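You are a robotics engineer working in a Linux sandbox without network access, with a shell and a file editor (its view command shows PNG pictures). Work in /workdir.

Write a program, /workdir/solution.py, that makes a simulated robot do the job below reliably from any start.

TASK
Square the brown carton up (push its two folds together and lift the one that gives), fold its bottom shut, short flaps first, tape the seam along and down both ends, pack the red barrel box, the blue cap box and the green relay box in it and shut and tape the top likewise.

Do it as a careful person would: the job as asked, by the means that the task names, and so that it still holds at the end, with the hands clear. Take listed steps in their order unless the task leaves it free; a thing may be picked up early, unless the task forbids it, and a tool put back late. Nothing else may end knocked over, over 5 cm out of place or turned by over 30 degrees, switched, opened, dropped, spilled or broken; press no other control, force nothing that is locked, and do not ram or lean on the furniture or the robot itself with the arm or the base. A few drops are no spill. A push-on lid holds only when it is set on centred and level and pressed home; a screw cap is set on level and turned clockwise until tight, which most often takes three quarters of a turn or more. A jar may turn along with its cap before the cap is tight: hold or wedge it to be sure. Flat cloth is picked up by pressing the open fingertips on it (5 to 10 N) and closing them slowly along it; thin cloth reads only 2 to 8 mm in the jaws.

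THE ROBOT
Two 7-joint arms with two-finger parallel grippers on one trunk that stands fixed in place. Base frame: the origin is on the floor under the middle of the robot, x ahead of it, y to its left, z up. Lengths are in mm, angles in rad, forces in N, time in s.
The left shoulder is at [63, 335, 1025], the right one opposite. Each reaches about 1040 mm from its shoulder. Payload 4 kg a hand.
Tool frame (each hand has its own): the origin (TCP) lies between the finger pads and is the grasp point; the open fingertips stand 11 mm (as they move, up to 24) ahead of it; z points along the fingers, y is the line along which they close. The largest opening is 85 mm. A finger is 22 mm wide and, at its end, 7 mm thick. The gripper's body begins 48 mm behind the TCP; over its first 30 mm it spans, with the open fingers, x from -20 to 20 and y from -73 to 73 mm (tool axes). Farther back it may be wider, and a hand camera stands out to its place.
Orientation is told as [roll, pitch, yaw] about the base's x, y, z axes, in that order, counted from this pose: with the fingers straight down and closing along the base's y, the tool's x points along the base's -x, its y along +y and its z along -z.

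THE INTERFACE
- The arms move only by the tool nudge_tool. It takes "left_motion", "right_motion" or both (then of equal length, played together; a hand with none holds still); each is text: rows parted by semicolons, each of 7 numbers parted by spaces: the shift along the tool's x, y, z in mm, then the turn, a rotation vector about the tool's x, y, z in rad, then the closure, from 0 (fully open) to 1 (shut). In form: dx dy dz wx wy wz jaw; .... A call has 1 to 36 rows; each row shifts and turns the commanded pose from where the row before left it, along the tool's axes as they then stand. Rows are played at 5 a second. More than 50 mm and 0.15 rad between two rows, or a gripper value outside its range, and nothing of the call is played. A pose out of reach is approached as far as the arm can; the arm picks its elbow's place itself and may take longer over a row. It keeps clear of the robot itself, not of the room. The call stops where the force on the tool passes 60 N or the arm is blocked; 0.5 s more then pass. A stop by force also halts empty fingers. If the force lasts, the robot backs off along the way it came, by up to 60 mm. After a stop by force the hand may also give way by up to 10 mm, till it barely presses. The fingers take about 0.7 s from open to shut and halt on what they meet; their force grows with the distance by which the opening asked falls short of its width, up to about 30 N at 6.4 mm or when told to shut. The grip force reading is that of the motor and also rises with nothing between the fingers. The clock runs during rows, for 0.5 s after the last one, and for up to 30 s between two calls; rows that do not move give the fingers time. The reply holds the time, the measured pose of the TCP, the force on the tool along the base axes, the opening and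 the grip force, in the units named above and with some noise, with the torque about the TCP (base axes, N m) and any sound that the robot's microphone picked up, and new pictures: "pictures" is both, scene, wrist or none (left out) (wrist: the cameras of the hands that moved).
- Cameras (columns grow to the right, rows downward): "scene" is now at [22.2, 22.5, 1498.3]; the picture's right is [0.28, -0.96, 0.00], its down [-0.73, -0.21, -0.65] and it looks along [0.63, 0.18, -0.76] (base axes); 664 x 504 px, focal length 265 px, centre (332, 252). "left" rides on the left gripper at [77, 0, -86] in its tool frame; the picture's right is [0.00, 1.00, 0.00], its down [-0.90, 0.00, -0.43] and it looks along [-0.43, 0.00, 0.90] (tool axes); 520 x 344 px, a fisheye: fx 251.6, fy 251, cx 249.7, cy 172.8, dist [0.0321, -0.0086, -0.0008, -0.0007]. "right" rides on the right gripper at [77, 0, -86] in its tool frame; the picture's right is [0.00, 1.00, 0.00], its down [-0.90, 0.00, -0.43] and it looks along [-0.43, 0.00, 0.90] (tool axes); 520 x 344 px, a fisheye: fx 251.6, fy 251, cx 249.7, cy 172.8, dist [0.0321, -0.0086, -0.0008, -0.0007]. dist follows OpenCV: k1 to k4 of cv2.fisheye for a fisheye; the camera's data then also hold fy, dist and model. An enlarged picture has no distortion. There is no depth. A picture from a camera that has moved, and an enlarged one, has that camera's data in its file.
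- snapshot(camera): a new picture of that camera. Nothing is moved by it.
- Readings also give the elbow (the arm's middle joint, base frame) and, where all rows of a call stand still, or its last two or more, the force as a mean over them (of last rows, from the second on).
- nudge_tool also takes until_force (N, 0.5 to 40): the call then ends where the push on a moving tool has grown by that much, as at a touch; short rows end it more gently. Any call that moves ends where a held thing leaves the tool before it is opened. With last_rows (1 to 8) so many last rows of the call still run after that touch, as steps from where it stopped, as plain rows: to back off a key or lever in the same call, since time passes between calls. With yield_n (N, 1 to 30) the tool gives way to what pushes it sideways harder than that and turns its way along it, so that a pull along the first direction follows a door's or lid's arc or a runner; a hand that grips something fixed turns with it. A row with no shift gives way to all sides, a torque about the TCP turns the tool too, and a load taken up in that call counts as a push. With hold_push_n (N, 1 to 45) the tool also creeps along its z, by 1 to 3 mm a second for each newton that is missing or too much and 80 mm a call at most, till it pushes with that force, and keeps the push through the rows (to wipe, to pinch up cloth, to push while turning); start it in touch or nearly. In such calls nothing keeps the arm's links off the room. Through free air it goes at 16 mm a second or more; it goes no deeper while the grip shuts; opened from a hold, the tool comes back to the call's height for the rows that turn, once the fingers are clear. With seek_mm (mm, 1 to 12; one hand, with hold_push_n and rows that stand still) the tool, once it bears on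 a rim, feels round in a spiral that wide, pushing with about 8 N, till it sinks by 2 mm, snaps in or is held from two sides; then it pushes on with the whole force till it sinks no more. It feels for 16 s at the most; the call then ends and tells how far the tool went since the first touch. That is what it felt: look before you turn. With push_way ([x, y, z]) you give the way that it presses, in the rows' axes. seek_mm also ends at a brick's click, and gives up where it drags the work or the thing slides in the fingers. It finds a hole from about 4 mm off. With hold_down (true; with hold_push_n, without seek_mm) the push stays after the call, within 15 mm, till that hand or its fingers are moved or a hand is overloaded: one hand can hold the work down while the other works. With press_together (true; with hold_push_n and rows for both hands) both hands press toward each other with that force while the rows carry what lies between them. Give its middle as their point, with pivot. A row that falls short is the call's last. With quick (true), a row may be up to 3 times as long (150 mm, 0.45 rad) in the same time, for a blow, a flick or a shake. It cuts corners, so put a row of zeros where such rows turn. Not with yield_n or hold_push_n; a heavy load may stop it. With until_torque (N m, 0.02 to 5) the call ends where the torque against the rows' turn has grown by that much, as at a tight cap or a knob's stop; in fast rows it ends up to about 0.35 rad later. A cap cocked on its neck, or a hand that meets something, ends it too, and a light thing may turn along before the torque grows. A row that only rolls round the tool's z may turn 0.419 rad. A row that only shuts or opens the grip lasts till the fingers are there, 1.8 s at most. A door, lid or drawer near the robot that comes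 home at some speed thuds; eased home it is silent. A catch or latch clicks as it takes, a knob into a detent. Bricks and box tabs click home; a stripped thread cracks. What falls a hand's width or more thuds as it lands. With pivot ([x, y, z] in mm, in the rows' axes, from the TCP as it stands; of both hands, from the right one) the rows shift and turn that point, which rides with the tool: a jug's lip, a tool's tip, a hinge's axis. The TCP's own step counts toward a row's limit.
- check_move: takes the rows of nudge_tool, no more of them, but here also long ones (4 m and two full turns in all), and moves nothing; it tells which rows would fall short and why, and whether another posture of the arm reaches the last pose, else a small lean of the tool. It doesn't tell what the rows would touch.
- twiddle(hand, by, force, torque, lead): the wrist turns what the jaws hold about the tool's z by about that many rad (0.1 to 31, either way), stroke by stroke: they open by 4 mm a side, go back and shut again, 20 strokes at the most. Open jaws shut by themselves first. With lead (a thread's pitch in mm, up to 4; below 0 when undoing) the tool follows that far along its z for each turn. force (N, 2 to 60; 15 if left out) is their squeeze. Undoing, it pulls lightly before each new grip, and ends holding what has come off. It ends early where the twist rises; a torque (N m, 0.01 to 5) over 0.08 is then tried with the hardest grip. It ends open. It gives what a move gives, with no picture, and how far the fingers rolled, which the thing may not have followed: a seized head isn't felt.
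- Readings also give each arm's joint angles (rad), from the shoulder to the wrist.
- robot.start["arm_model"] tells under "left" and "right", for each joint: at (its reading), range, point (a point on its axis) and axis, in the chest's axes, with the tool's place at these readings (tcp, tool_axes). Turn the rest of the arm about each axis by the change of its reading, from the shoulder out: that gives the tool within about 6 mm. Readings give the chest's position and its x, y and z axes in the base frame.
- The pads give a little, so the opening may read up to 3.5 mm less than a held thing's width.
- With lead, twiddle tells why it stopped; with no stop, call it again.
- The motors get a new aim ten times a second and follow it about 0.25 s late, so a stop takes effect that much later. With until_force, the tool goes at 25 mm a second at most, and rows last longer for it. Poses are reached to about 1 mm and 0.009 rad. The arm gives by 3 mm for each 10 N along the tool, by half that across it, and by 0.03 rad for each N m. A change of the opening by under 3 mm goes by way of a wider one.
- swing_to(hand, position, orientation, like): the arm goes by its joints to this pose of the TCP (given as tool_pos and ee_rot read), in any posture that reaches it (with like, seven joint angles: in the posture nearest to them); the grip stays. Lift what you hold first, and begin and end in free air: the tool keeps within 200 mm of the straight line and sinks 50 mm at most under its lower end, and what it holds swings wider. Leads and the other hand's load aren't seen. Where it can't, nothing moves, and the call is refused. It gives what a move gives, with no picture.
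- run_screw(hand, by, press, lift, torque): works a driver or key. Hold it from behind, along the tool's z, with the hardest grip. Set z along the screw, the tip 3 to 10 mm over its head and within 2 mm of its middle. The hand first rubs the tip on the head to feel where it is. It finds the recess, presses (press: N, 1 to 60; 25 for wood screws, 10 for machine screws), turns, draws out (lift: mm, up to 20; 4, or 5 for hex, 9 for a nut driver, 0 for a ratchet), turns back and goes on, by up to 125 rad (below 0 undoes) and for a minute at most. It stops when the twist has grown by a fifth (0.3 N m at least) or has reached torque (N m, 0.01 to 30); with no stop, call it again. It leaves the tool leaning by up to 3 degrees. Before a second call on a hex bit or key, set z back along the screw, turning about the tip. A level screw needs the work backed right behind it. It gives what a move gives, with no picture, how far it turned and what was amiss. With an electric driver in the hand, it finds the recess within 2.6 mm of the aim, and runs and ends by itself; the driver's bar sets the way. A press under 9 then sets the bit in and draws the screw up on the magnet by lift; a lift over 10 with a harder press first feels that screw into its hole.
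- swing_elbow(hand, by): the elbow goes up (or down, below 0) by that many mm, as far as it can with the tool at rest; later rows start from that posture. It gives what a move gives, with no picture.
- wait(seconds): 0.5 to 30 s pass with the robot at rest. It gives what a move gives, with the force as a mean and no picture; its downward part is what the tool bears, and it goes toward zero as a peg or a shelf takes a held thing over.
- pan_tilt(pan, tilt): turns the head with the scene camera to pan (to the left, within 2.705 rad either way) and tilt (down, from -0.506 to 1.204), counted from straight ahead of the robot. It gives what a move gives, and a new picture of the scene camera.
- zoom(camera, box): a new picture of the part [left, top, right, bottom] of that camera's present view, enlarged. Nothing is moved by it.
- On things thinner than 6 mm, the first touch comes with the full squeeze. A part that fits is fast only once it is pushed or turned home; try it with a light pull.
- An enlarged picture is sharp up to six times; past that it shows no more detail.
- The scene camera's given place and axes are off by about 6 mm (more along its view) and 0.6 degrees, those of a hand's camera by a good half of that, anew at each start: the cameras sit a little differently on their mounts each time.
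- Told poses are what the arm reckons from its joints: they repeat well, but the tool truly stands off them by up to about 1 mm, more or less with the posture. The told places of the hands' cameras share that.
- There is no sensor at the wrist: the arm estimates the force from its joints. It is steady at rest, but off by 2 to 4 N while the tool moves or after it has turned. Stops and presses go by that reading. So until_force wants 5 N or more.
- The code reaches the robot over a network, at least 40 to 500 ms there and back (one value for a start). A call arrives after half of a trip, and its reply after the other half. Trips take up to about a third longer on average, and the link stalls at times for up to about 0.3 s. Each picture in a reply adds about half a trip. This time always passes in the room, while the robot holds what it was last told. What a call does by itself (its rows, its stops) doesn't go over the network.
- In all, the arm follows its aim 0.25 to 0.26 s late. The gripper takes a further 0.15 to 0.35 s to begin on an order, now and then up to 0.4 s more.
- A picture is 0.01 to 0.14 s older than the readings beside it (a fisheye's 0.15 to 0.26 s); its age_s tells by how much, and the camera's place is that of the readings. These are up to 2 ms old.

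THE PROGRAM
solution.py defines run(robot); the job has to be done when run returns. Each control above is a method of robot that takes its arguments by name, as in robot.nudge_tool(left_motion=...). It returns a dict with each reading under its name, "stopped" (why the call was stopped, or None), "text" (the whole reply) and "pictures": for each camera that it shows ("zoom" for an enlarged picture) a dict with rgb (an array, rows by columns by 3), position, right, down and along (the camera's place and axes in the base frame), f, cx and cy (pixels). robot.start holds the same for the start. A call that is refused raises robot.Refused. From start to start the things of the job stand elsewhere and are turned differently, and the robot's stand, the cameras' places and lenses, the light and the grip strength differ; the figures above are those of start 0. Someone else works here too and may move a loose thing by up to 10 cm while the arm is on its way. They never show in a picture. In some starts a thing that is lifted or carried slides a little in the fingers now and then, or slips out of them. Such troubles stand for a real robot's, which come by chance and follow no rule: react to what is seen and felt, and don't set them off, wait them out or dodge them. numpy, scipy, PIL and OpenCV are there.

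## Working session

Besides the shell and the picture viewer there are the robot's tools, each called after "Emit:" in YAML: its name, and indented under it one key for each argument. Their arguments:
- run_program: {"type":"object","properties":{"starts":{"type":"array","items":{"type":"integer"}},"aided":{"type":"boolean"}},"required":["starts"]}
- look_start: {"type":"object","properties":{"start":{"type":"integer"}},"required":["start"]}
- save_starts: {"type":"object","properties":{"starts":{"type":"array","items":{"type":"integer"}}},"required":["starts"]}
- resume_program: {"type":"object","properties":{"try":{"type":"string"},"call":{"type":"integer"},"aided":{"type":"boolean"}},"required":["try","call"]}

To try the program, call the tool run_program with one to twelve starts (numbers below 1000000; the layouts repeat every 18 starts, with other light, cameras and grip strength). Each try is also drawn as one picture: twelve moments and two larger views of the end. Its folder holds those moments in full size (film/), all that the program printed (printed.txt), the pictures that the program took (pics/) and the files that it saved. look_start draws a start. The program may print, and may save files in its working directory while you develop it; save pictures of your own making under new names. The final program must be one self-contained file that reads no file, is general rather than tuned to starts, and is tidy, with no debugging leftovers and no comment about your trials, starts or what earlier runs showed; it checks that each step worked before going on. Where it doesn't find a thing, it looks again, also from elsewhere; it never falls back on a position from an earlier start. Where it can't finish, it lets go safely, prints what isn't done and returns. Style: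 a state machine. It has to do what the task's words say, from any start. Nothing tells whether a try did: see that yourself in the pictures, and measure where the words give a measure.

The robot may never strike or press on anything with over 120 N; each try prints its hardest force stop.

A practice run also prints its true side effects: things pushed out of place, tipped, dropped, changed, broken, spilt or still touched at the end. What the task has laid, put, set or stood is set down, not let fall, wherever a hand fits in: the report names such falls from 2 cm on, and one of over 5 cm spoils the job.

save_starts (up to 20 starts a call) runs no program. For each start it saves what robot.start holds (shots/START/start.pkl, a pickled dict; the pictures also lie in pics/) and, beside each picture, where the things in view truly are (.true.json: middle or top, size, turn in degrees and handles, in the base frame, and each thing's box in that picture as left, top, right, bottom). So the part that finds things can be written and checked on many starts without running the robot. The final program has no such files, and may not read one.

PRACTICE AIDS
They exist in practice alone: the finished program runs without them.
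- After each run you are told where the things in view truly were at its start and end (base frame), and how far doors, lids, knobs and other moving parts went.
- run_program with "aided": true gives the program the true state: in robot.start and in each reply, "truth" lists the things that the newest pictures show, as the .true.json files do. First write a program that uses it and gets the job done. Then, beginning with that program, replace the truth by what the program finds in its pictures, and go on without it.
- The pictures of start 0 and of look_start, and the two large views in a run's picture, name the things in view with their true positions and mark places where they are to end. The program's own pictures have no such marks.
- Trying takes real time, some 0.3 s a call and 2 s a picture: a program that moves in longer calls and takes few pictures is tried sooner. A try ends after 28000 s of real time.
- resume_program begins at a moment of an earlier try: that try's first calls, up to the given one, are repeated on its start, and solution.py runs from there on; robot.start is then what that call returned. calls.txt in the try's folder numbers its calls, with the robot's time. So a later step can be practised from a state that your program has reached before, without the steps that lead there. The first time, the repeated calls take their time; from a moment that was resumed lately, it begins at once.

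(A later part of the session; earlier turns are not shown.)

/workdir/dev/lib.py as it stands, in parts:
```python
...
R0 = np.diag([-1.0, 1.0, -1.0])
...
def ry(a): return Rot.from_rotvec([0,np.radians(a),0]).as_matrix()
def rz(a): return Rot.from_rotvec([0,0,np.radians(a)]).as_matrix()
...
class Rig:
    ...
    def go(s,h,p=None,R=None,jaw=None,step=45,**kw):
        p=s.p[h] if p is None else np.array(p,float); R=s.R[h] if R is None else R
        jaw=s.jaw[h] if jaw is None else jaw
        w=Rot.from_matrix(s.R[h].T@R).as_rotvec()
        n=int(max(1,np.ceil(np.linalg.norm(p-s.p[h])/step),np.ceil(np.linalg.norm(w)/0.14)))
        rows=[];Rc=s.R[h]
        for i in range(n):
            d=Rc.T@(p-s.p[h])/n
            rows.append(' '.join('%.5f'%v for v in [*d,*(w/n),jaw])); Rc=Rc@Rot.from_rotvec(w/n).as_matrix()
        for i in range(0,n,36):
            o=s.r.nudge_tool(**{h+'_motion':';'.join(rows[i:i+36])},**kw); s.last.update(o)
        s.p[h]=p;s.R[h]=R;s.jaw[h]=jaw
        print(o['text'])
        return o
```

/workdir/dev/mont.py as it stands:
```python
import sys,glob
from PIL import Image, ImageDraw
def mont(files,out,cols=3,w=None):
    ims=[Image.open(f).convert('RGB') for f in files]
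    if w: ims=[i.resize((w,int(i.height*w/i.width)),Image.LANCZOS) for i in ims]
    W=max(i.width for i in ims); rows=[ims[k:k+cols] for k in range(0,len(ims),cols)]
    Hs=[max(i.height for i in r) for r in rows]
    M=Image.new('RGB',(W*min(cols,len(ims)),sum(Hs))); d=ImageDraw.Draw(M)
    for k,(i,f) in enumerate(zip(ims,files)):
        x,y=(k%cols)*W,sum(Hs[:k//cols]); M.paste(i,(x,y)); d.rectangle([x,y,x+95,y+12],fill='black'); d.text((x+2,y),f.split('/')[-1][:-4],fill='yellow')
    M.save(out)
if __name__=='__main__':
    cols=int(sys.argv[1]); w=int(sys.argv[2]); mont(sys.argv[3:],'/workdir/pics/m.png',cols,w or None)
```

View /workdir/pics/m.png

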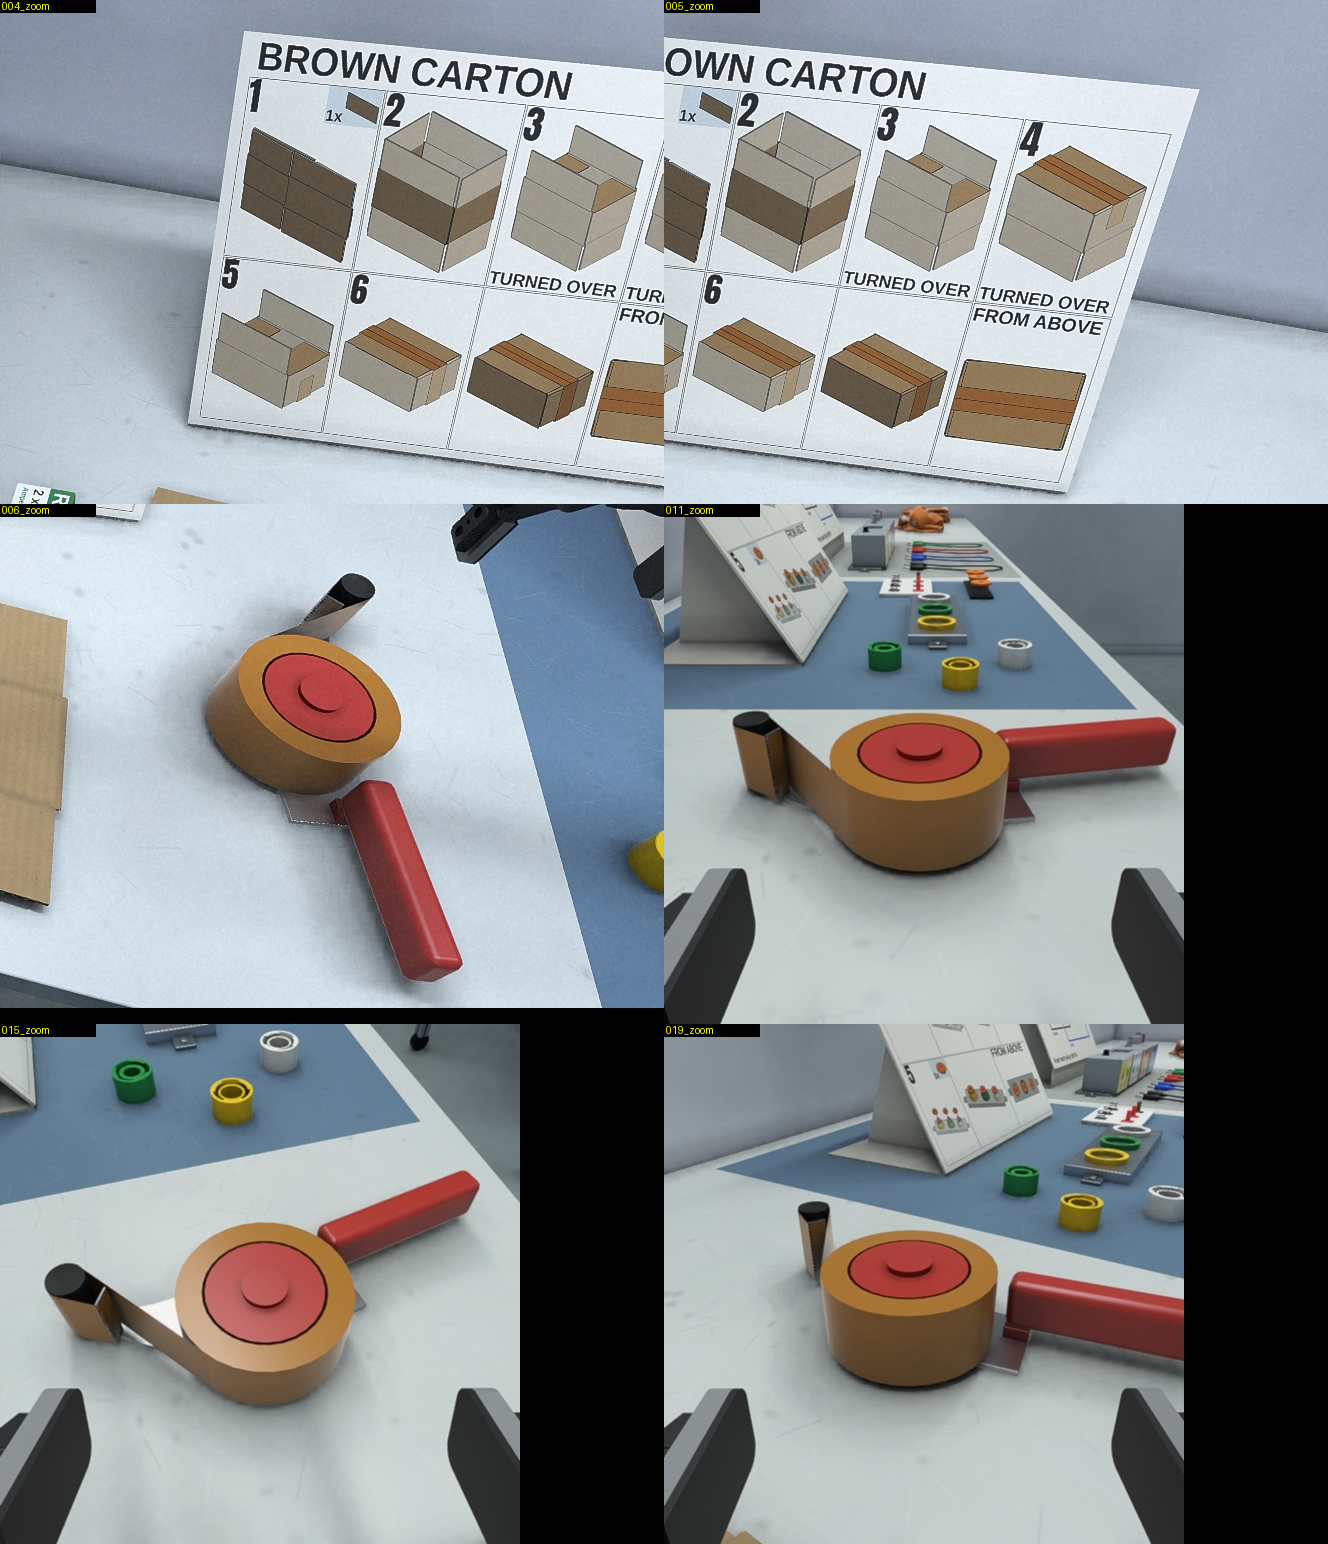

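```bash
cd /workdir; cat >> dev/lib.py <<'EOF'
def proj(c,P):
    d=np.array(P)-np.array(c['position']); 
    x,y,z=d@np.array(c['right']),d@np.array(c['down']),d@np.array(c['along'])
    if c.get('model')=='fisheye':
        r=np.hypot(x,y); th=np.arctan2(r,z); k=c['dist']; td=th*(1+k[0]*th**2+k[1]*th**4+k[2]*th**6+k[3]*th**8)
        return c['cx']+c['f']*td*x/r, c['cy']+c['fy']*td*y/r
    return c['cx']+c['f']*x/z, c['cy']+c['f']*y/z
def zoomat(robot,cam,P,half):
    c=robot.snapshot(camera=cam)['pictures'][cam]
    u,v=proj(c,P); H,W=c['rgb'].shape[:2]; hv=half*H/W
    u=np.clip(u,half,W-half); v=np.clip(v,hv,H-hv)
    return robot.zoom(camera=cam,box=[u-half,v-hv,u+half,v+hv])
EOF
sed -i "s/        print(o\['text'\])/        if o['stopped']: print(o['stopped'])/" dev/lib.py
cat dev/lib.py > solution.py; cat >> solution.py <<'EOF'
def run(robot):
    g=Rig(robot)
    g.go('right',[559+77,-431,1050],pictures='wrist')
    zoomat(robot,'right',[559,-431,770],170)
    g.go('right',[700+77,-450,900])
    zoomat(robot,'right',[690,-450,790],70)
    g.go('right',[620,-450,850])
    zoomat(robot,'right',[690,-450,780],50)
    g.go('right',[640,-380,850])
    zoomat(robot,'right',[690,-450,780],50)
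    g.go('right',[640,-540,850])
    zoomat(robot,'right',[690,-450,780],50)
    zoomat(robot,'right',[600,-450,760],150)
    g.go('right',[700,-540,850])
    zoomat(robot,'right',[690,-450,780],50)
    g.go('right',[700,-540,950])
    g.go('right',[500,-250,950],R=rz(90)@ry(-65)@R0)
    g.go('left',[500,130,950])
    for a in (0,-45,-90):
      for j in (0,1):
        g.go('left',R=rz(a)@R0,jaw=j); g.go('left',jaw=j)
        zoomat(robot,'right',[500,130,1040],150)
        print(g.last['text'])
    g.go('right',[525,-300,860],R=rz(90)@ry(-25)@R0)
    zoomat(robot,'right',[525,-255,745],150)
    zoomat(robot,'right',[480,-253,745],45)
    g.go('left',[300,0,900],R=ry(-40)@R0,jaw=0)
    g.go('left',[290,20,800],R=ry(-10)@R0,jaw=0)
    zoomat(robot,'left',[415,115,745],50)
    zoomat(robot,'left',[405,-60,745],100)
    zoomat(robot,'left',[400,-245,745],50)
EOF
```

```text
(no output)
```

Emit:
run_program:
  starts: [3]
  aided: true

```text
start 3: the program ran to its end; ended at 50 s after 60 calls; force stops 0; side effects: none; picture: runs/004_start3/film.png
truly, at the start (base frame, mm): brown carton middle [538.0, 5.0, 742.0], turned -93.0 degrees; red barrel box middle [413.0, 304.0, 755.0], turned -98.0 degrees; brown carton inside top [496.0, 7.0, 818.0], turned -93.0 degrees; blue cap box middle [616.0, 315.0, 758.0], turned 71.0 degrees; green relay box middle [580.0, 183.0, 756.0], turned -177.0 degrees; brown carton back wall middle [530.0, -145.0, 751.0], turned to 178.0 degrees (shut 90.0, open 0.0); brown carton back top flap middle [617.0, -149.0, 751.0], turned to 0.0 degrees (shut 90.0, open 0.0); brown carton back bottom flap middle [444.0, -141.0, 751.0], turned to 0.0 degrees (shut 90.0, open 0.0); brown carton left wall middle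 [540.0, 40.0, 748.0], turned to 2.0 degrees (shut 90.0, open 0.0); brown carton front top flap middle [624.0, 1.0, 742.0], turned to 0.0 degrees (shut 90.0, open 0.0); brown carton front bottom flap middle [452.0, 9.0, 742.0], turned to 0.0 degrees (shut 90.0, open 0.0); brown carton left top flap middle [622.0, 36.0, 748.0], turned to 0.0 degrees (shut 90.0, open 0.0); brown carton left bottom flap middle [457.0, 44.0, 748.0], turned to 0.0 degrees (shut 90.0, open 0.0); leaflet middle [857.0, -103.0, 873.0], turned -84.0 degrees; red tape gun middle [559.0, -431.0, 769.0], turned 10.0 degrees
truly, at the end (base frame, mm): red barrel box middle [413.0, 304.0, 755.0], turned -98.0 degrees; brown carton inside top [496.0, 7.0, 818.0], turned -93.0 degrees; blue cap box middle [616.0, 315.0, 758.0], turned 71.0 degrees; green relay box middle [580.0, 183.0, 756.0], turned -177.0 degrees; brown carton front bottom flap middle [452.0, 9.0, 742.0], turned to 0.0 degrees (shut 90.0, open 0.0); brown carton left bottom flap middle [457.0, 44.0, 748.0], turned to 0.0 degrees (shut 90.0, open 0.0); brown carton back bottom flap middle [444.0, -141.0, 751.0], turned to 0.0 degrees (shut 90.0, open 0.0); brown carton right bottom flap middle [446.0, -176.0, 744.0], turned to -0.0 degrees (shut 90.0, open 0.0); red tape gun middle [559.0, -431.0, 769.0], turned 10.0 degrees; brown carton left wall middle [540.0, 40.0, 748.0], turned to 2.0 degrees (shut 90.0, open 0.0); brown carton back wall middle [530.0, -145.0, 751.0], turned to 178.0 degrees (shut 90.0, open 0.0); brown carton right wall middle [529.0, -180.0, 744.0], turned to 2.0 degrees (shut 90.0, open 0.0); brown carton front top flap middle [624.0, 1.0, 742.0], turned to 0.0 degrees (shut 90.0, open 0.0); brown carton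 right top flap middle [611.0, -184.0, 744.0], turned to -0.0 degrees (shut 90.0, open 0.0); brown carton left top flap middle [622.0, 36.0, 748.0], turned to 0.0 degrees (shut 90.0, open 0.0); brown carton back top flap middle [617.0, -149.0, 751.0], turned to 0.0 degrees (shut 90.0, open 0.0)
truly, parts that move: brown carton back wall turns from 90 (shut) to 0 (open) degrees: 178 at the start, 178 to 178 on the way, 178 at the end; brown carton back top flap turns from 90 (shut) to 0 (open) degrees: 0 at the start, 0 to 0 on the way, 0 at the end; brown carton back bottom flap turns from 90 (shut) to 0 (open) degrees: 0 at the start, 0 to 0 on the way, 0 at the end; brown carton left wall turns from 90 (shut) to 0 (open) degrees: 2 at the start, 2 to 2 on the way, 2 at the end; brown carton front top flap turns from 90 (shut) to 0 (open) degrees: 0 at the start, 0 to 0 on the way, 0 at the end; brown carton front bottom flap turns from 90 (shut) to 0 (open) degrees: 0 at the start, 0 to 0 on the way, 0 at the end; brown carton left top flap turns from 90 (shut) to 0 (open) degrees: 0 at the start, 0 to 0 on the way, 0 at the end; brown carton left bottom flap turns from 90 (shut) to 0 (open) degrees: 0 at the start, 0 to 0 on the way, 0 at the end
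 1.0]
left_mean force: [-2.68, 0.5, 0.95]
left_ft_torque: [0.08, -0.58, 0.25]
left_width: 0.0
left_finger_force: 34.2
left_joint angles: [-0.089, 0.658, -0.883, 1.501, 0.525, 1.232, 3.061]
left_elbow: [312.0, 360.0, 1360.9]
right_tool_pos: [548.3, -374.8, 990.0]
right_ee_rot: [0.295, -0.606, 0.686]
right_wrist_force: [-1.3, -0.5, -0.2]
right_mean force: [-1.56, -0.37, -0.31]
right_ft_torque: [-0.08, -0.17, -0.23]
right_width: 85.3
right_finger_force: 0.0
right_joint angles: [-0.745, 1.749, -2.674, 1.602, 1.477, 2.049, 3.06]
right_elbow: [353.2, -624.1, 952.9]
left joints allow a turn about the tool's z of: [0.524, -6.283]
chest position: [0.1, -0.1, 1024.8]
chest axes: [[1.0, 0.0, 0.0], [0.0, 1.0, 0.0], [0.0, 0.0, 1.0]]
head pan, tilt: [0.274, 0.93]
time_s: 36.8
left_tool_pos: [498.0, 128.9, 949.5]
left_ee_rot: [0.004, 0.0, -1.369]
left_wrist_force: [-3.4, 1.6, 0.0]
left_mean force: [-3.17, 1.65, -0.06]
left_ft_torque: [-0.08, -0.51, 0.37]
left_width: 85.3
left_finger_force: 0.1
left_joint angles: [-0.143, 1.384, -2.047, 1.506, 1.396, 2.051, 3.058]
left_elbow: [466.0, 403.0, 1109.3]
right_tool_pos: [548.2, -374.9, 990.0]
right_ee_rot: [0.295, -0.606, 0.686]
right_wrist_force: [-1.9, -2.2, -0.1]
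right_mean force: [-1.79, -2.09, -0.01]
right_ft_torque: [0.09, -0.29, -0.18]
right_width: 85.3
right_finger_force: 0.1
right_joint angles: [-0.745, 1.749, -2.674, 1.602, 1.477, 2.049, 3.06]
right_elbow: [353.2, -624.1, 952.9]
left joints allow a turn about the tool's z of: [0.0, -6.283]
chest position: [0.1, -0.1, 1024.8]
chest axes: [[1.0, 0.0, 0.0], [0.0, 1.0, 0.0], [0.0, 0.0, 1.0]]
head pan, tilt: [0.274, 0.93]
time_s: 40.3
left_tool_pos: [498.0, 128.9, 949.5]
left_ee_rot: [0.004, 0.0, -1.369]
left_wrist_force: [-3.5, 1.9, 0.4]
left_mean force: [-3.61, 1.89, 0.4]
left_ft_torque: [-0.15, -0.55, 0.36]
left_width: 0.0
left_finger_force: 32.1
left_joint angles: [-0.143, 1.384, -2.047, 1.506, 1.396, 2.051, 3.06]
left_elbow: [466.0, 403.0, 1109.3]
right_tool_pos: [548.3, -374.9, 990.0]
right_ee_rot: [0.295, -0.606, 0.686]
right_wrist_force: [-2.0, -2.3, 0.3]
right_mean force: [-2.1, -2.29, 0.33]
right_ft_torque: [0.05, -0.31, -0.14]
right_width: 85.3
right_finger_force: 0.0
right_joint angles: [-0.745, 1.749, -2.674, 1.602, 1.477, 2.049, 3.06]
right_elbow: [353.2, -624.1, 952.9]
left joints allow a turn about the tool's z of: [0.0, -6.283]
chest position: [0.1, -0.1, 1024.8]
chest axes: [[1.0, 0.0, 0.0], [0.0, 1.0, 0.0], [0.0, 0.0, 1.0]]
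head pan, tilt: [0.274, 0.93]
```

```bash
cd /workdir; python3 dev/mont.py 3 0 runs/004_start3/pics/*_zoom.png
```

```text
(no output)
```

View /workdir/pics/m.png

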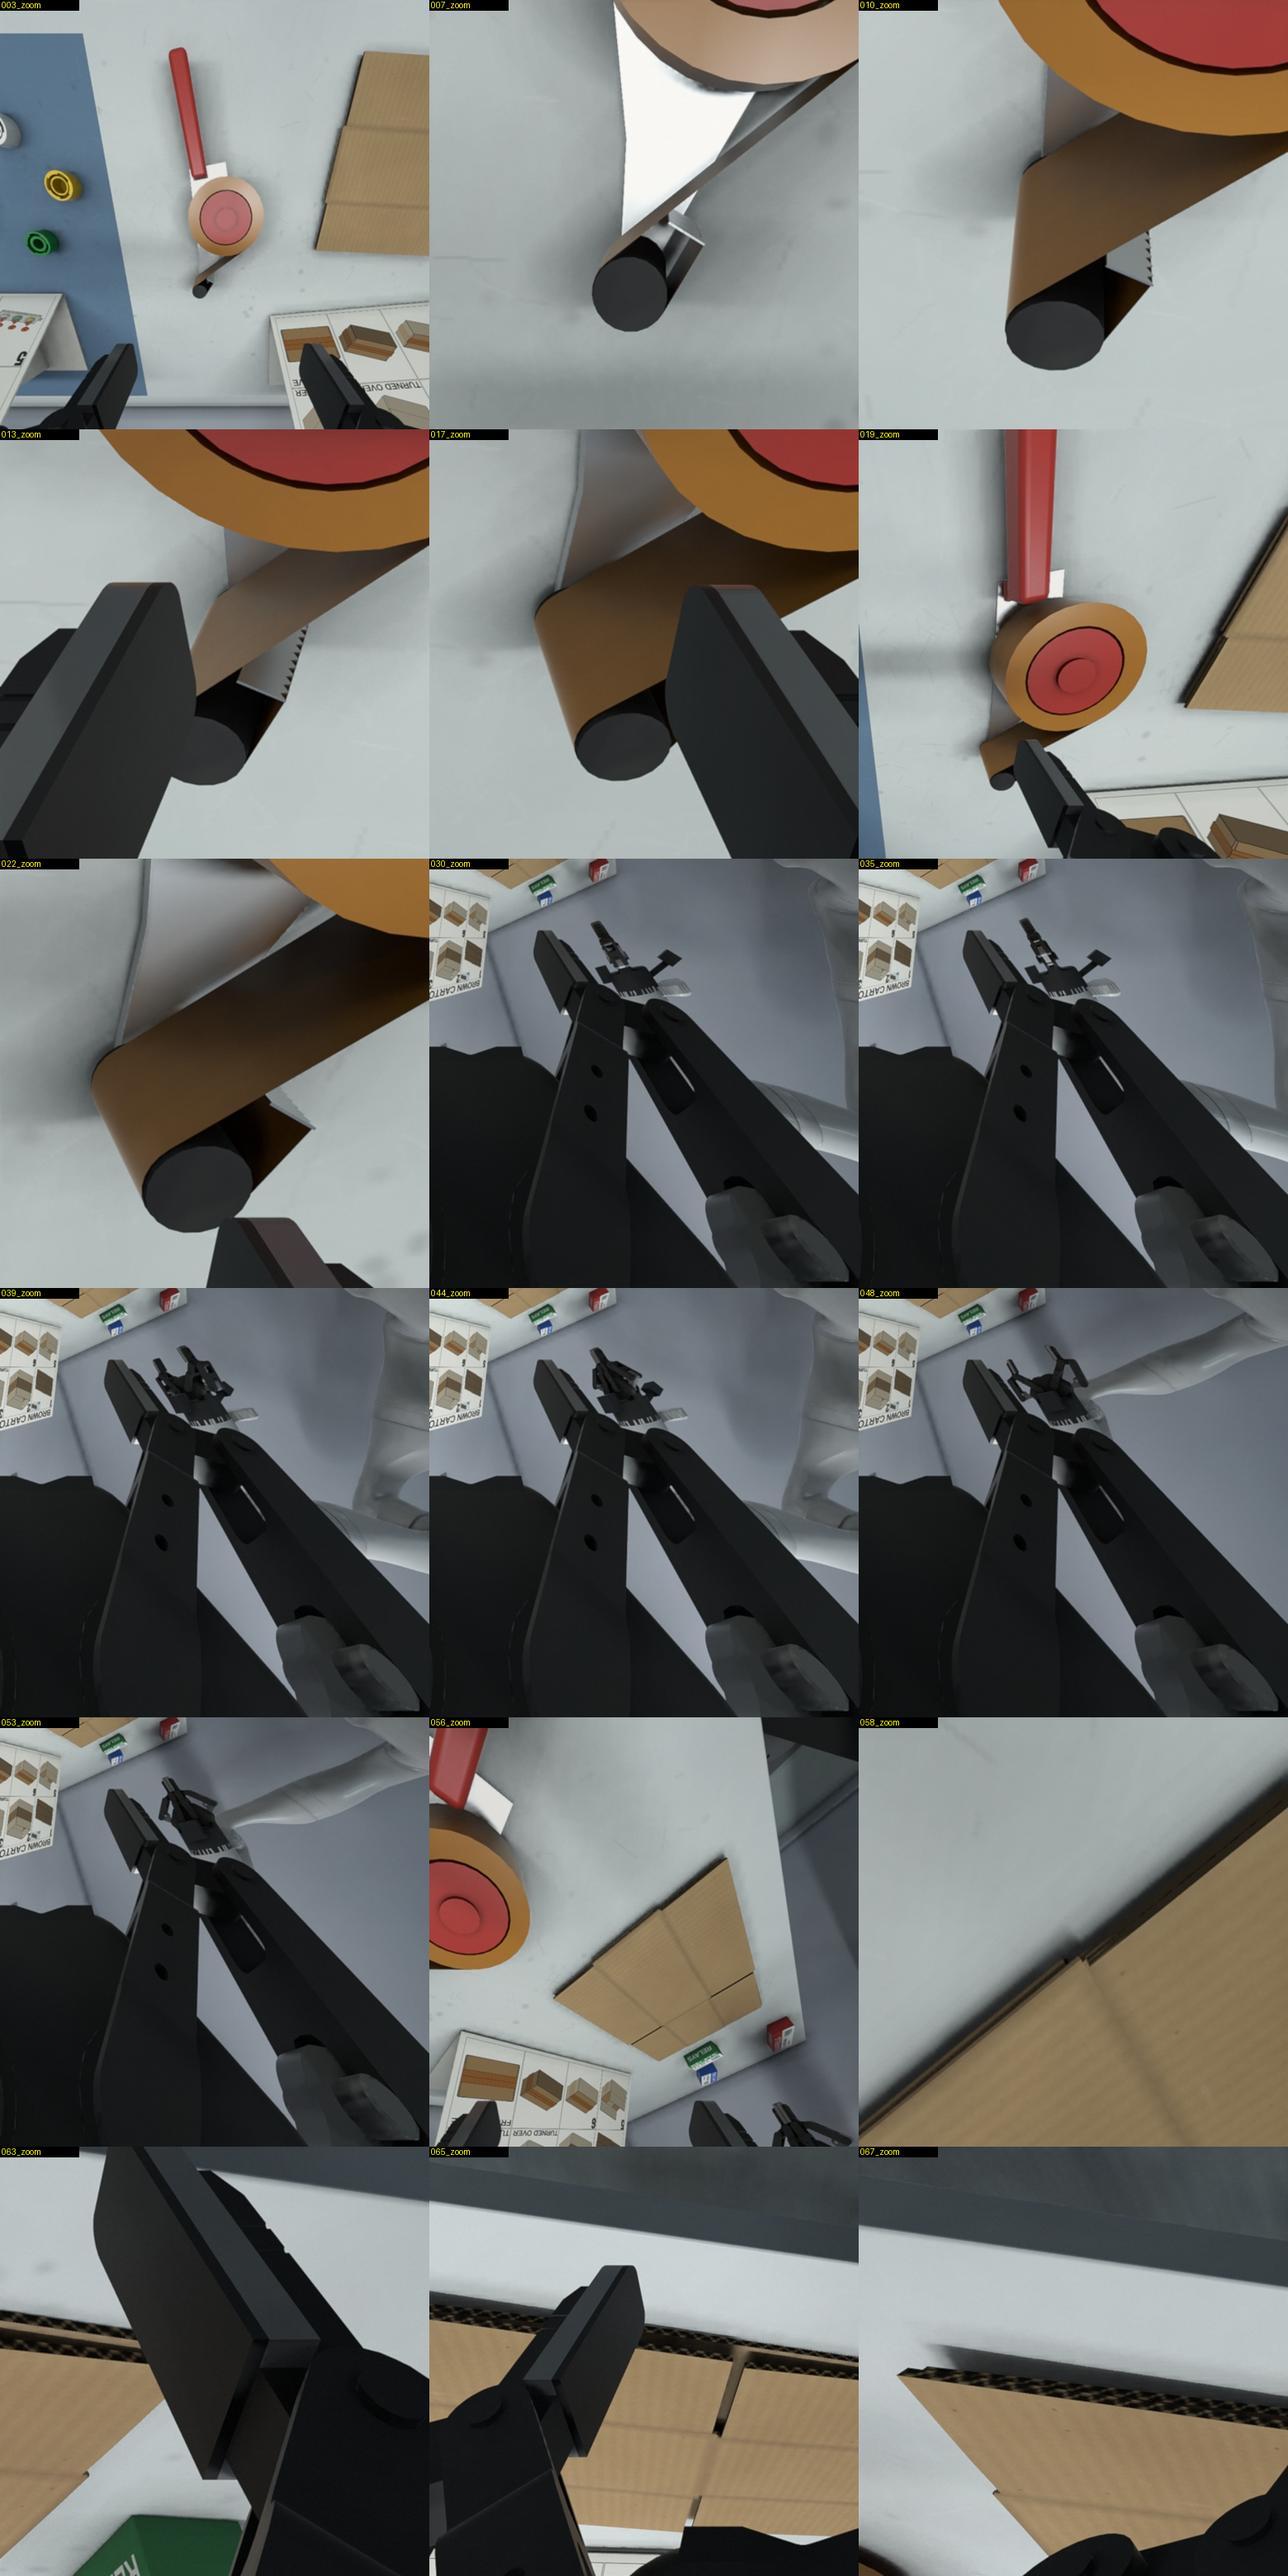

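```bash
cd /workdir; cat > dev/vis.py <<'EOF'
import numpy as np, json, cv2
from PIL import Image
def load(f):
    c=json.load(open(f.replace('.png','.json'))); c['rgb']=np.array(Image.open(f).convert('RGB')); return c
def project(c,P):
    d=np.asarray(P,float)-np.array(c['position'])
    x,y,z=d@np.array(c['right']),d@np.array(c['down']),d@np.array(c['along'])
    if c.get('model')=='fisheye':
        r=np.hypot(x,y)+1e-9; th=np.arctan2(r,z); k=c['dist']; td=th*(1+k[0]*th**2+k[1]*th**4+k[2]*th**6+k[3]*th**8)
        return np.stack([c['cx']+c['f']*td*x/r, c['cy']+c['fy']*td*y/r],-1)
    return np.stack([c['cx']+c['f']*x/z, c['cy']+c.get('fy',c['f'])*y/z],-1)
def ortho(c,o,ex,ey,xr,yr,s,grid=10):
    xs=np.arange(xr[0],xr[1],1/s); ys=np.arange(yr[1],yr[0],-1/s)
    P=np.array(o,float)+xs[None,:,None]*np.array(ex)+ys[:,None,None]*np.array(ey)
    uv=(project(c,P)-0.5).astype(np.float32)
    im=cv2.remap(c['rgb'],uv[...,0],uv[...,1],cv2.INTER_CUBIC)
    if grid:
        ov=im.copy()
        for x in range(int(np.ceil(xr[0]/grid))*grid,int(xr[1]),grid):
            u=int((x-xr[0])*s); cv2.line(ov,(u,0),(u,im.shape[0]),(0,255,255),1); cv2.putText(im,str(x),(u+1,10),0,0.35,(0,0,255)); cv2.putText(ov,str(x),(u+1,10),0,0.35,(0,0,255))
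        for y in range(int(np.ceil(yr[0]/grid))*grid,int(yr[1]),grid):
            v=int((yr[1]-y)*s); cv2.line(ov,(0,v),(im.shape[1],v),(0,255,255),1); cv2.putText(im,str(y),(0,v-1),0,0.35,(0,0,255)); cv2.putText(ov,str(y),(0,v-1),0,0.35,(0,0,255))
        im=cv2.addWeighted(im,0.7,ov,0.3,0)
    return im
EOF
python3 -c "
import sys; sys.path.insert(0,'dev')
from vis import *
a=np.radians(10); ex=[np.cos(a),np.sin(a),0]; ey=[-np.sin(a),np.cos(a),0]
c=load('runs/004_start3/pics/003_zoom.png'); A=ortho(c,[559,-431,790],ex,ey,(-170,170),(-80,80),3,20)
c=load('runs/004_start3/pics/007_zoom.png'); B=ortho(c,[559,-431,795],ex,ey,(85,170),(-70,0),6,10)
c=load('runs/004_start3/pics/010_zoom.png'); C=ortho(c,[559,-431,795],ex,ey,(85,170),(-70,0),6,10)
Image.fromarray(np.vstack([A,np.hstack([B,C])])).save('pics/m.png')
"
```

```text
(no output)
```

View /workdir/pics/m.png

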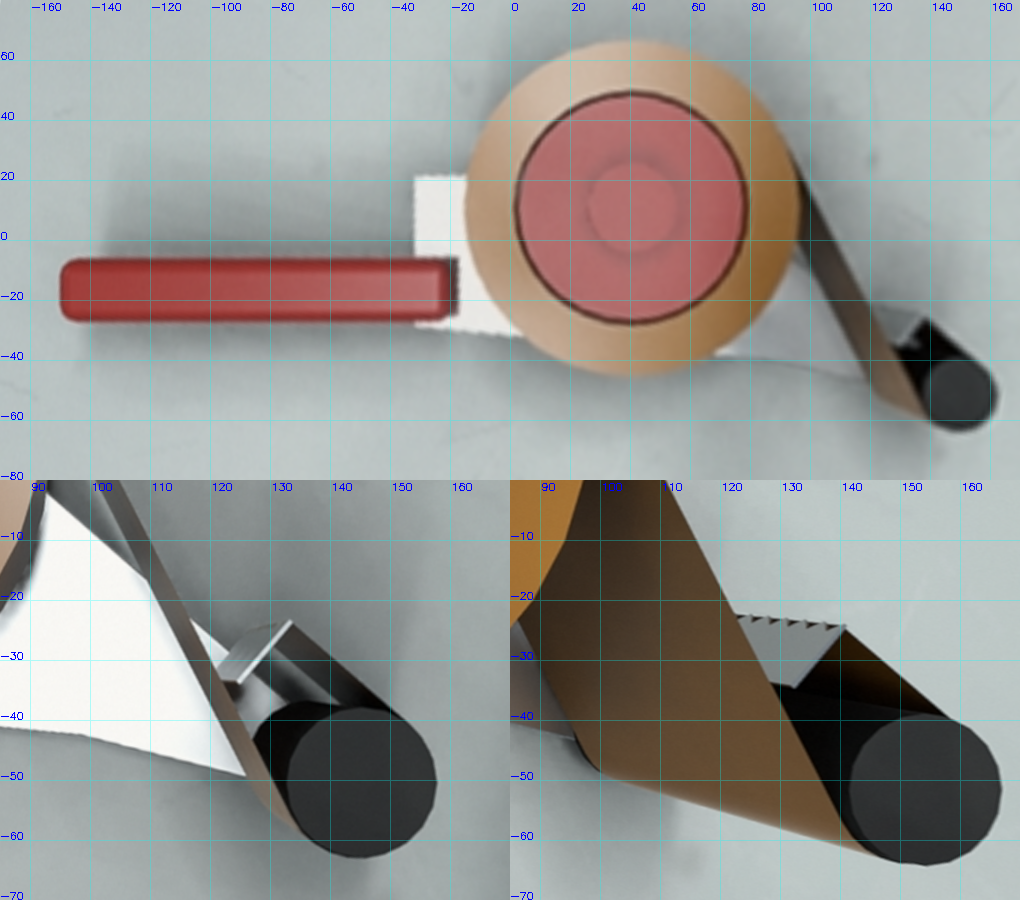

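```bash
cd /workdir
cat > dev/kin.py <<'EOF'
import numpy as np, pickle
from scipy.spatial.transform import Rotation as Rot
S=pickle.load(open('/workdir/shots/3/start.pkl','rb'))
def rod(ax,a):
    K=np.array([[0,-ax[2],ax[1]],[ax[2],0,-ax[0]],[-ax[1],ax[0],0]]); return np.eye(3)+np.sin(a)*K+(1-np.cos(a))*K@K
class Kin:
    def __init__(s,h):
        m=S['arm_model'][h]; s.at=np.array(m['at']); s.rng=np.array(m['range']); c=np.array(S['chest position'])
        s.pt=np.array(m['point'])+c; s.ax=np.array(m['axis']); s.ax/=np.linalg.norm(s.ax,axis=1)[:,None]
        s.tcp=np.array(m['tcp'])+c; s.R=Rot.from_matrix(np.array(m['tool_axes']).T).as_matrix()
    def fk(s,q):
        R=np.eye(3);t=np.zeros(3);P=[];A=[]
        for i in range(7):
            P.append(R@s.pt[i]+t);A.append(R@s.ax[i])
            Ri=rod(s.ax[i],q[i]-s.at[i]); t=t+R@(s.pt[i]-Ri@s.pt[i]); R=R@Ri
        return R@s.tcp+t,R@s.R,np.array(P),np.array(A)
    def ik(s,p,R,q,it=60,lim=True):
        q=np.array(q,float)
        for k in range(it):
            pc,Rc,P,A=s.fk(q)
            e=np.r_[(p-pc)/300,Rot.from_matrix(R@Rc.T).as_rotvec()]
            n=np.linalg.norm(e)
            if n<1e-4: break
            J=np.vstack([np.cross(A,pc-P).T/300,A.T])
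            q=q+J.T@np.linalg.solve(J@J.T+1e-3*np.eye(6),e*min(1,0.3/n))
            if lim: q=np.clip(q,s.rng[:,0],s.rng[:,1])
        return q,n
K={h:Kin(h) for h in('left','right')}
if __name__=='__main__':
    np.set_printoptions(precision=2,suppress=True)
    for h in K:
        print(K[h].fk(np.zeros(7)))
    for i in range(18):
        d=pickle.load(open(f'/workdir/shots/{i}/start.pkl','rb'))
        print(i,*[(np.array(d[h+'_joint angles']),np.linalg.norm(K[h].fk(d[h+'_joint angles'])[0]-d[h+'_tool_pos']).round(1)) for h in K])
EOF
python3 dev/kin.py
```

```text
(array([  60.34,  328.5 , 2069.41]), array([[-1., -0.,  0.],
       [ 0., -1.,  0.],
       [ 0.,  0.,  1.]]), array([[  60.1 ,  329.9 ,  896.4 ],
       [  60.11,  335.28, 1024.8 ],
       [  60.07,  341.65, 1235.16],
       [  60.16,  335.26, 1445.61],
       [  60.23,  328.88, 1654.01],
       [  60.23,  328.7 , 1759.91],
       [  60.25,  328.55, 1927.41]]), array([[ 0.,  0., -1.],
       [ 0.,  1.,  0.],
       [ 0., -0.,  1.],
       [ 0.,  1., -0.],
       [ 0., -0.,  1.],
       [ 0.,  1., -0.],
       [ 0.,  0.,  1.]]))
(array([  60.13, -328.6 , 2069.42]), array([[-1., -0.,  0.],
       [ 0., -1.,  0.],
       [ 0.,  0.,  1.]]), array([[  60.1 , -330.1 ,  896.4 ],
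       [  60.07, -335.45, 1024.8 ],
       [  60.13, -341.87, 1235.19],
       [  60.13, -335.47, 1445.58],
       [  60.09, -329.1 , 1653.95],
       [  60.11, -328.86, 1759.92],
       [  60.12, -328.68, 1927.42]]), array([[ 0.,  0.,  1.],
       [ 0.,  1.,  0.],
       [ 0.,  0., -1.],
       [ 0.,  1.,  0.],
       [ 0., -0., -1.],
       [ 0.,  1., -0.],
       [-0., -0., -1.]]))
0 (array([ 0.49,  0.48,  0.85,  1.56, -0.37,  1.26, -2.73]), np.float64(0.3)) (array([ 0.77,  0.36, -0.03,  1.51,  0.01,  1.28,  2.35]), np.float64(0.6))
1 (array([ 0.42,  0.26,  0.97,  1.54, -0.21,  1.46, -2.58]), np.float64(0.2)) (array([ 0.67,  0.29, -0.11,  1.46,  0.03,  1.39,  2.37]), np.float64(0.3))
2 (array([ 0.57,  0.51,  1.08,  1.66, -0.47,  1.26, -2.53]), np.float64(0.6)) (array([ 0.23,  0.64, -0.47,  1.22,  0.28,  1.34,  2.45]), np.float64(0.8))
3 (array([-0.17,  0.32, -0.45,  1.53,  0.14,  1.33,  2.85]), np.float64(0.8)) (array([ 0.14,  0.59, -0.55,  1.24,  0.3 ,  1.38,  2.48]), np.float64(0.7))
4 (array([ 0.63,  0.61,  1.12,  1.51, -0.56,  1.36, -2.61]), np.float64(0.8)) (array([ 0.02,  0.59, -0.69,  1.26,  0.36,  1.42,  2.46]), np.float64(0.5))
5 (array([-0.34,  0.44, -0.79,  1.57,  0.33,  1.27,  2.64]), np.float64(0.4)) (array([-0.05,  0.56, -0.71,  1.33,  0.36,  1.38,  2.49]), np.float64(0.5))
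6 (array([-0.66,  0.5 , -1.19,  1.58,  0.47,  1.39,  2.56]), np.float64(0.5)) (array([ 0.26,  0.38, -0.42,  1.36,  0.15,  1.44,  2.47]), np.float64(0.8))
7 (array([-0.32,  0.42, -0.82,  1.41,  0.3 ,  1.44,  2.65]), np.float64(0.4)) (array([-0.12,  0.54, -0.79,  1.32,  0.38,  1.43,  2.5 ]), np.float64(0.5))
8 (array([-0.9 ,  0.57, -1.53,  1.56,  0.57,  1.55,  2.51]), np.float64(0.1)) (array([ 0.8 ,  0.34,  0.01,  1.33, -0.01,  1.48,  2.35]), np.float64(0.1))
9 (array([ 0.45,  0.47,  0.72,  1.46, -0.31,  1.33, -2.85]), np.float64(0.5)) (array([ 0.08,  0.6 , -0.61,  1.29,  0.33,  1.36,  2.47]), np.float64(0.5))
10 (array([-0.5 ,  0.42, -1.01,  1.43,  0.36,  1.48,  2.64]), np.float64(0.6)) (array([-0.12,  0.54, -0.79,  1.3 ,  0.38,  1.45,  2.5 ]), np.float64(0.5))
11 (array([ 0.51,  0.26,  1.03,  1.55, -0.22,  1.45, -2.62]), np.float64(0.4)) (array([ 0.25,  0.63, -0.46,  1.14,  0.27,  1.43,  2.47]), np.float64(1.1))
12 (array([-0.27,  0.26, -0.5 ,  1.49,  0.13,  1.42,  2.91]), np.float64(0.7)) (array([ 0.09,  0.61, -0.6 ,  1.29,  0.34,  1.34,  2.46]), np.float64(0.6))
13 (array([-0.22,  0.39, -0.56,  1.62,  0.22,  1.2 ,  2.75]), np.float64(0.3)) (array([ 0.19,  0.41, -0.52,  1.42,  0.2 ,  1.37,  2.42]), np.float64(0.6))
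14 (array([ 1.  ,  0.45,  1.34,  1.6 , -0.45,  1.44, -2.77]), np.float64(0.4)) (array([ 0.04,  0.58, -0.59,  1.36,  0.33,  1.3 ,  2.49]), np.float64(1.1))
15 (array([ 0.64,  0.6 ,  1.06,  1.46, -0.53,  1.38, -2.7 ]), np.float64(0.8)) (array([ 0.26,  0.37, -0.41,  1.38,  0.15,  1.42,  2.48]), np.float64(0.7))
16 (array([ 0.42,  0.38,  0.79,  1.48, -0.27,  1.4 , -2.76]), np.float64(0.4)) (array([ 0.41,  0.5 , -0.33,  1.42,  0.16,  1.25,  2.39]), np.float64(0.5))
17 (array([ 0.78,  0.41,  1.14,  1.5 , -0.38,  1.46, -2.77]), np.float64(1.1)) (array([-0.04,  0.56, -0.7 ,  1.3 ,  0.35,  1.41,  2.49]), np.float64(0.4))
```

```bash
cd /workdir; cat > dev/lib.py <<'EOF'
import numpy as np, cv2, json, pickle
from scipy.spatial.transform import Rotation as Rot
from PIL import Image
np.set_printoptions(precision=2,suppress=True,linewidth=200)
R0 = np.diag([-1.0, 1.0, -1.0])
UP=np.array([0,0,1.])
HANDS=('left','right')
def V(*a): return np.array(a,float)
def rot_of(e): return Rot.from_euler('xyz', e).as_matrix() @ R0
def euler_of(R): return Rot.from_matrix(R @ R0).as_euler('xyz')
def rx(a): return Rot.from_rotvec([np.radians(a),0,0]).as_matrix()
def ry(a): return Rot.from_rotvec([0,np.radians(a),0]).as_matrix()
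def rz(a): return Rot.from_rotvec([0,0,np.radians(a)]).as_matrix()
def sind(a): return np.sin(np.radians(a))
def cosd(a): return np.cos(np.radians(a))
def unit(v): v=np.asarray(v,float); return v/np.linalg.norm(v)
def frame_zx(z,x):
    z=unit(z); x=np.asarray(x,float); x=unit(x-z*(x@z)); return np.column_stack([x,np.cross(z,x),z])
def proj(c,P):
    d=np.array(P)-np.array(c['position']); 
    x,y,z=d@np.array(c['right']),d@np.array(c['down']),d@np.array(c['along'])
    if c.get('model')=='fisheye':
        r=np.hypot(x,y); th=np.arctan2(r,z); k=c['dist']; td=th*(1+k[0]*th**2+k[1]*th**4+k[2]*th**6+k[3]*th**8)
        return c['cx']+c['f']*td*x/r, c['cy']+c['fy']*td*y/r
    return c['cx']+c['f']*x/z, c['cy']+c['f']*y/z
class Rig:
    def __init__(s, robot):
        s.r=robot; s.last=dict(robot.start); s.p={}; s.R={}; s.jaw={}; s.T={}; s.cam={}
        s.note(robot.start)
        for h in HANDS:
            s.sync(h); w=s.last[h+'_width']; s.jaw[h]=1.0 if s.last[h+'_finger_force']>8 else float(np.clip(1-w/85,0,1))
    def note(s,o):
        s.last.update(o)
        for t in o.get('truth') or []: s.T[t['name'].replace('brown carton ','')]=dict(t,time=o.get('time_s'))
        s.cam.update(o.get('pictures') or {})
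        return o
    def sync(s,h):
        s.p[h]=np.array(s.last[h+'_tool_pos'],float); s.R[h]=rot_of(s.last[h+'_ee_rot'])
    def swing(s,h,p,R,like=None):
        kw={} if like is None else dict(like=[float(x) for x in like])
        s.note(s.r.swing_to(hand=h,position=[float(x) for x in p],orientation=[float(x) for x in euler_of(R)],**kw)); s.p[h]=np.array(p,float); s.R[h]=R
    def path(s,left=None,right=None,step=40,turn=0.14,**kw):
        """each: list of (p,R,jaw) waypoints, None keeps"""
        W={h:w for h,w in (('left',left),('right',right)) if w}
        N=max(len(w) for w in W.values()); rows={h:[] for h in W}
        for k in range(N):
            seg={};n=1
            for h,w in W.items():
                p,R,j=(list(w[k])+[None]*3)[:3] if k<len(w) else (None,)*3
                p=s.p[h] if p is None else np.array(p,float); R=s.R[h] if R is None else R; j=s.jaw[h] if j is None else j
                rv=Rot.from_matrix(s.R[h].T@R).as_rotvec(); seg[h]=p,R,j,rv
                n=max(n,int(np.ceil(np.linalg.norm(p-s.p[h])/step)),int(np.ceil(np.linalg.norm(rv)/turn)))
            for h,(p,R,j,rv) in seg.items():
                Rc=s.R[h]
                for i in range(n):
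                    rows[h].append(' '.join('%.5f'%v for v in [*(Rc.T@(p-s.p[h])/n),*(rv/n),j])); Rc=Rc@Rot.from_rotvec(rv/n).as_matrix()
                s.p[h],s.R[h],s.jaw[h]=p,R,j
        n=len(rows[h])
        for i in range(0,n,36):
            k2=dict(kw)
            if i+36<n: k2.pop('pictures',None)
            o=s.note(s.r.nudge_tool(**{h+'_motion':';'.join(r[i:i+36]) for h,r in rows.items()},**k2))
            extra=[l for l in o['text'].split('\n') if not l.startswith(('left_','right_','time_s','chest','head','pictures','left joints','right joints'))]
            if extra: print('  !',extra)
            if o['stopped']:
                print('  STOP',o['stopped'])
                for h in W: s.sync(h)
                break
        if 'hold_push_n' in kw:
            for h in W: s.sync(h)
        for h in W:
            e=np.array(o[h+'_tool_pos'])-s.p[h]; a=Rot.from_matrix(s.R[h].T@rot_of(o[h+'_ee_rot'])).magnitude()
            if np.linalg.norm(e)>8 or a>0.08: print('  OFF',h,e,a,o[h+'_joint angles'])
        return o
    def go(s,h,p=None,R=None,jaw=None,**kw): return s.path(**{h:[(p,R,jaw)]},**kw)
    def wait(s,t=0.5): return s.note(s.r.wait(seconds=t))
    def snap(s,cam='scene'): return s.note(s.r.snapshot(camera=cam))['pictures'][cam]
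    def zoom(s,cam,P,half):
        c=s.cam.get(cam) or s.snap(cam)
        if cam!='scene':
            R=rot_of(s.last[cam+'_ee_rot']); c=dict(c,position=np.array(s.last[cam+'_tool_pos'])+R@V(77,0,-86),right=R[:,1],down=R@V(-.902,0,-.432),along=R@V(-.432,0,.902))
        u,v=proj(c,P); H,W=c['rgb'].shape[:2]; hv=half*H/W if cam=='scene' else half
        u=np.clip(u,half,W-half); v=np.clip(v,hv,H-hv)
        return s.note(s.r.zoom(camera=cam,box=[float(x) for x in (u-half,v-hv,u+half,v+hv)]))['pictures']['zoom']
    def st(s,tag='',hands=HANDS):
        o=s.last
        print(tag,'t=%.0f'%o['time_s'],*['| %s e%s F%s M%s w%.1f'%(h[0],(np.array(o[h+'_tool_pos'])-s.p[h]).round(1),np.array(o[h+'_wrist_force']),np.array(o[h+'_ft_torque']),o[h+'_width']) for h in hands])
    def tr(s,tag=''):
        T=s.T; cur={t['name'].replace('brown carton ','') for t in s.last.get('truth') or []}
        out=[]
        for n in sorted(cur):
            t=T[n]
            if 'now' in t: out.append(''.join(w[0] for w in n.split()).upper().replace('BF','b').replace('TF','t')+'=%g'%t['now'])
            elif n=='brown carton': out.insert(0,'C%s y%g t%s'%(t['centre'],t['yaw'],t['tilt']))
        print(tag,' '.join(out))
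EOF
cat > dev/e1.py <<'EOF'
def run(robot):
    g=Rig(robot); T=g.T
    c=V(*T['brown carton']['centre']); c[2]=740; A=rz(T['brown carton']['yaw']+90)
    P=lambda x,y,z: c+A@V(x,y,z)
    RL=A@rx(-20)@rz(-90)@R0; RR=A@rx(20)@rz(90)@R0
    g.swing('left',P(0,150,220),RL,[0.3,0.6,0,1.5,0,1.0,-1.9]); print(g.last['left_joint angles'],g.last['time_s'])
    g.swing('right',P(0,-290,220),RR,[0.2,0.6,0,1.5,0,1.0,1.3]); print(g.last['right_joint angles'],g.last['time_s'])
    g.path([(P(0,140,60),None,0.35)],[(P(0,-290,60),None,0.35)])
    for h in HANDS:
        g.go(h,g.p[h]-50*UP,step=3,until_force=6); print(h,g.p[h]-c); g.st()
        g.go(h,g.p[h]+2*UP); g.st()
    g.go('left',g.p['left']+A@V(0,-14,0),step=5,pictures='scene'); g.st(); g.tr()
    g.go('right',g.p['right']+A@V(0,40,0),step=2,until_force=10); g.st(); g.tr()
    p0=A.T@(g.p['right']-c); print(p0,A.T@(g.p['left']-c))
    for th in (4,6,10,15,20,30,45,60,75,90,100):
        d=V(0,150*(cosd(2)-cosd(th)),150*(sind(th)-sind(2)))
        if th>20: d-=min(30,th-20)*V(0,-cosd(th),sind(th))
        g.go('right',P(*(p0+d)),step=8,pictures='scene' if th in(10,30,60,90) else 'none'); g.st(th); g.tr()
    g.wait(3)
    g.go('right',g.p['right']+A@V(0,-100,30),step=10,pictures='scene'); g.tr()
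    for i in range(3): g.wait(5); g.tr()
    g.snap(); g.tr()
EOF
cat dev/lib.py dev/e1.py > solution.py
```

```text
(no output)
```

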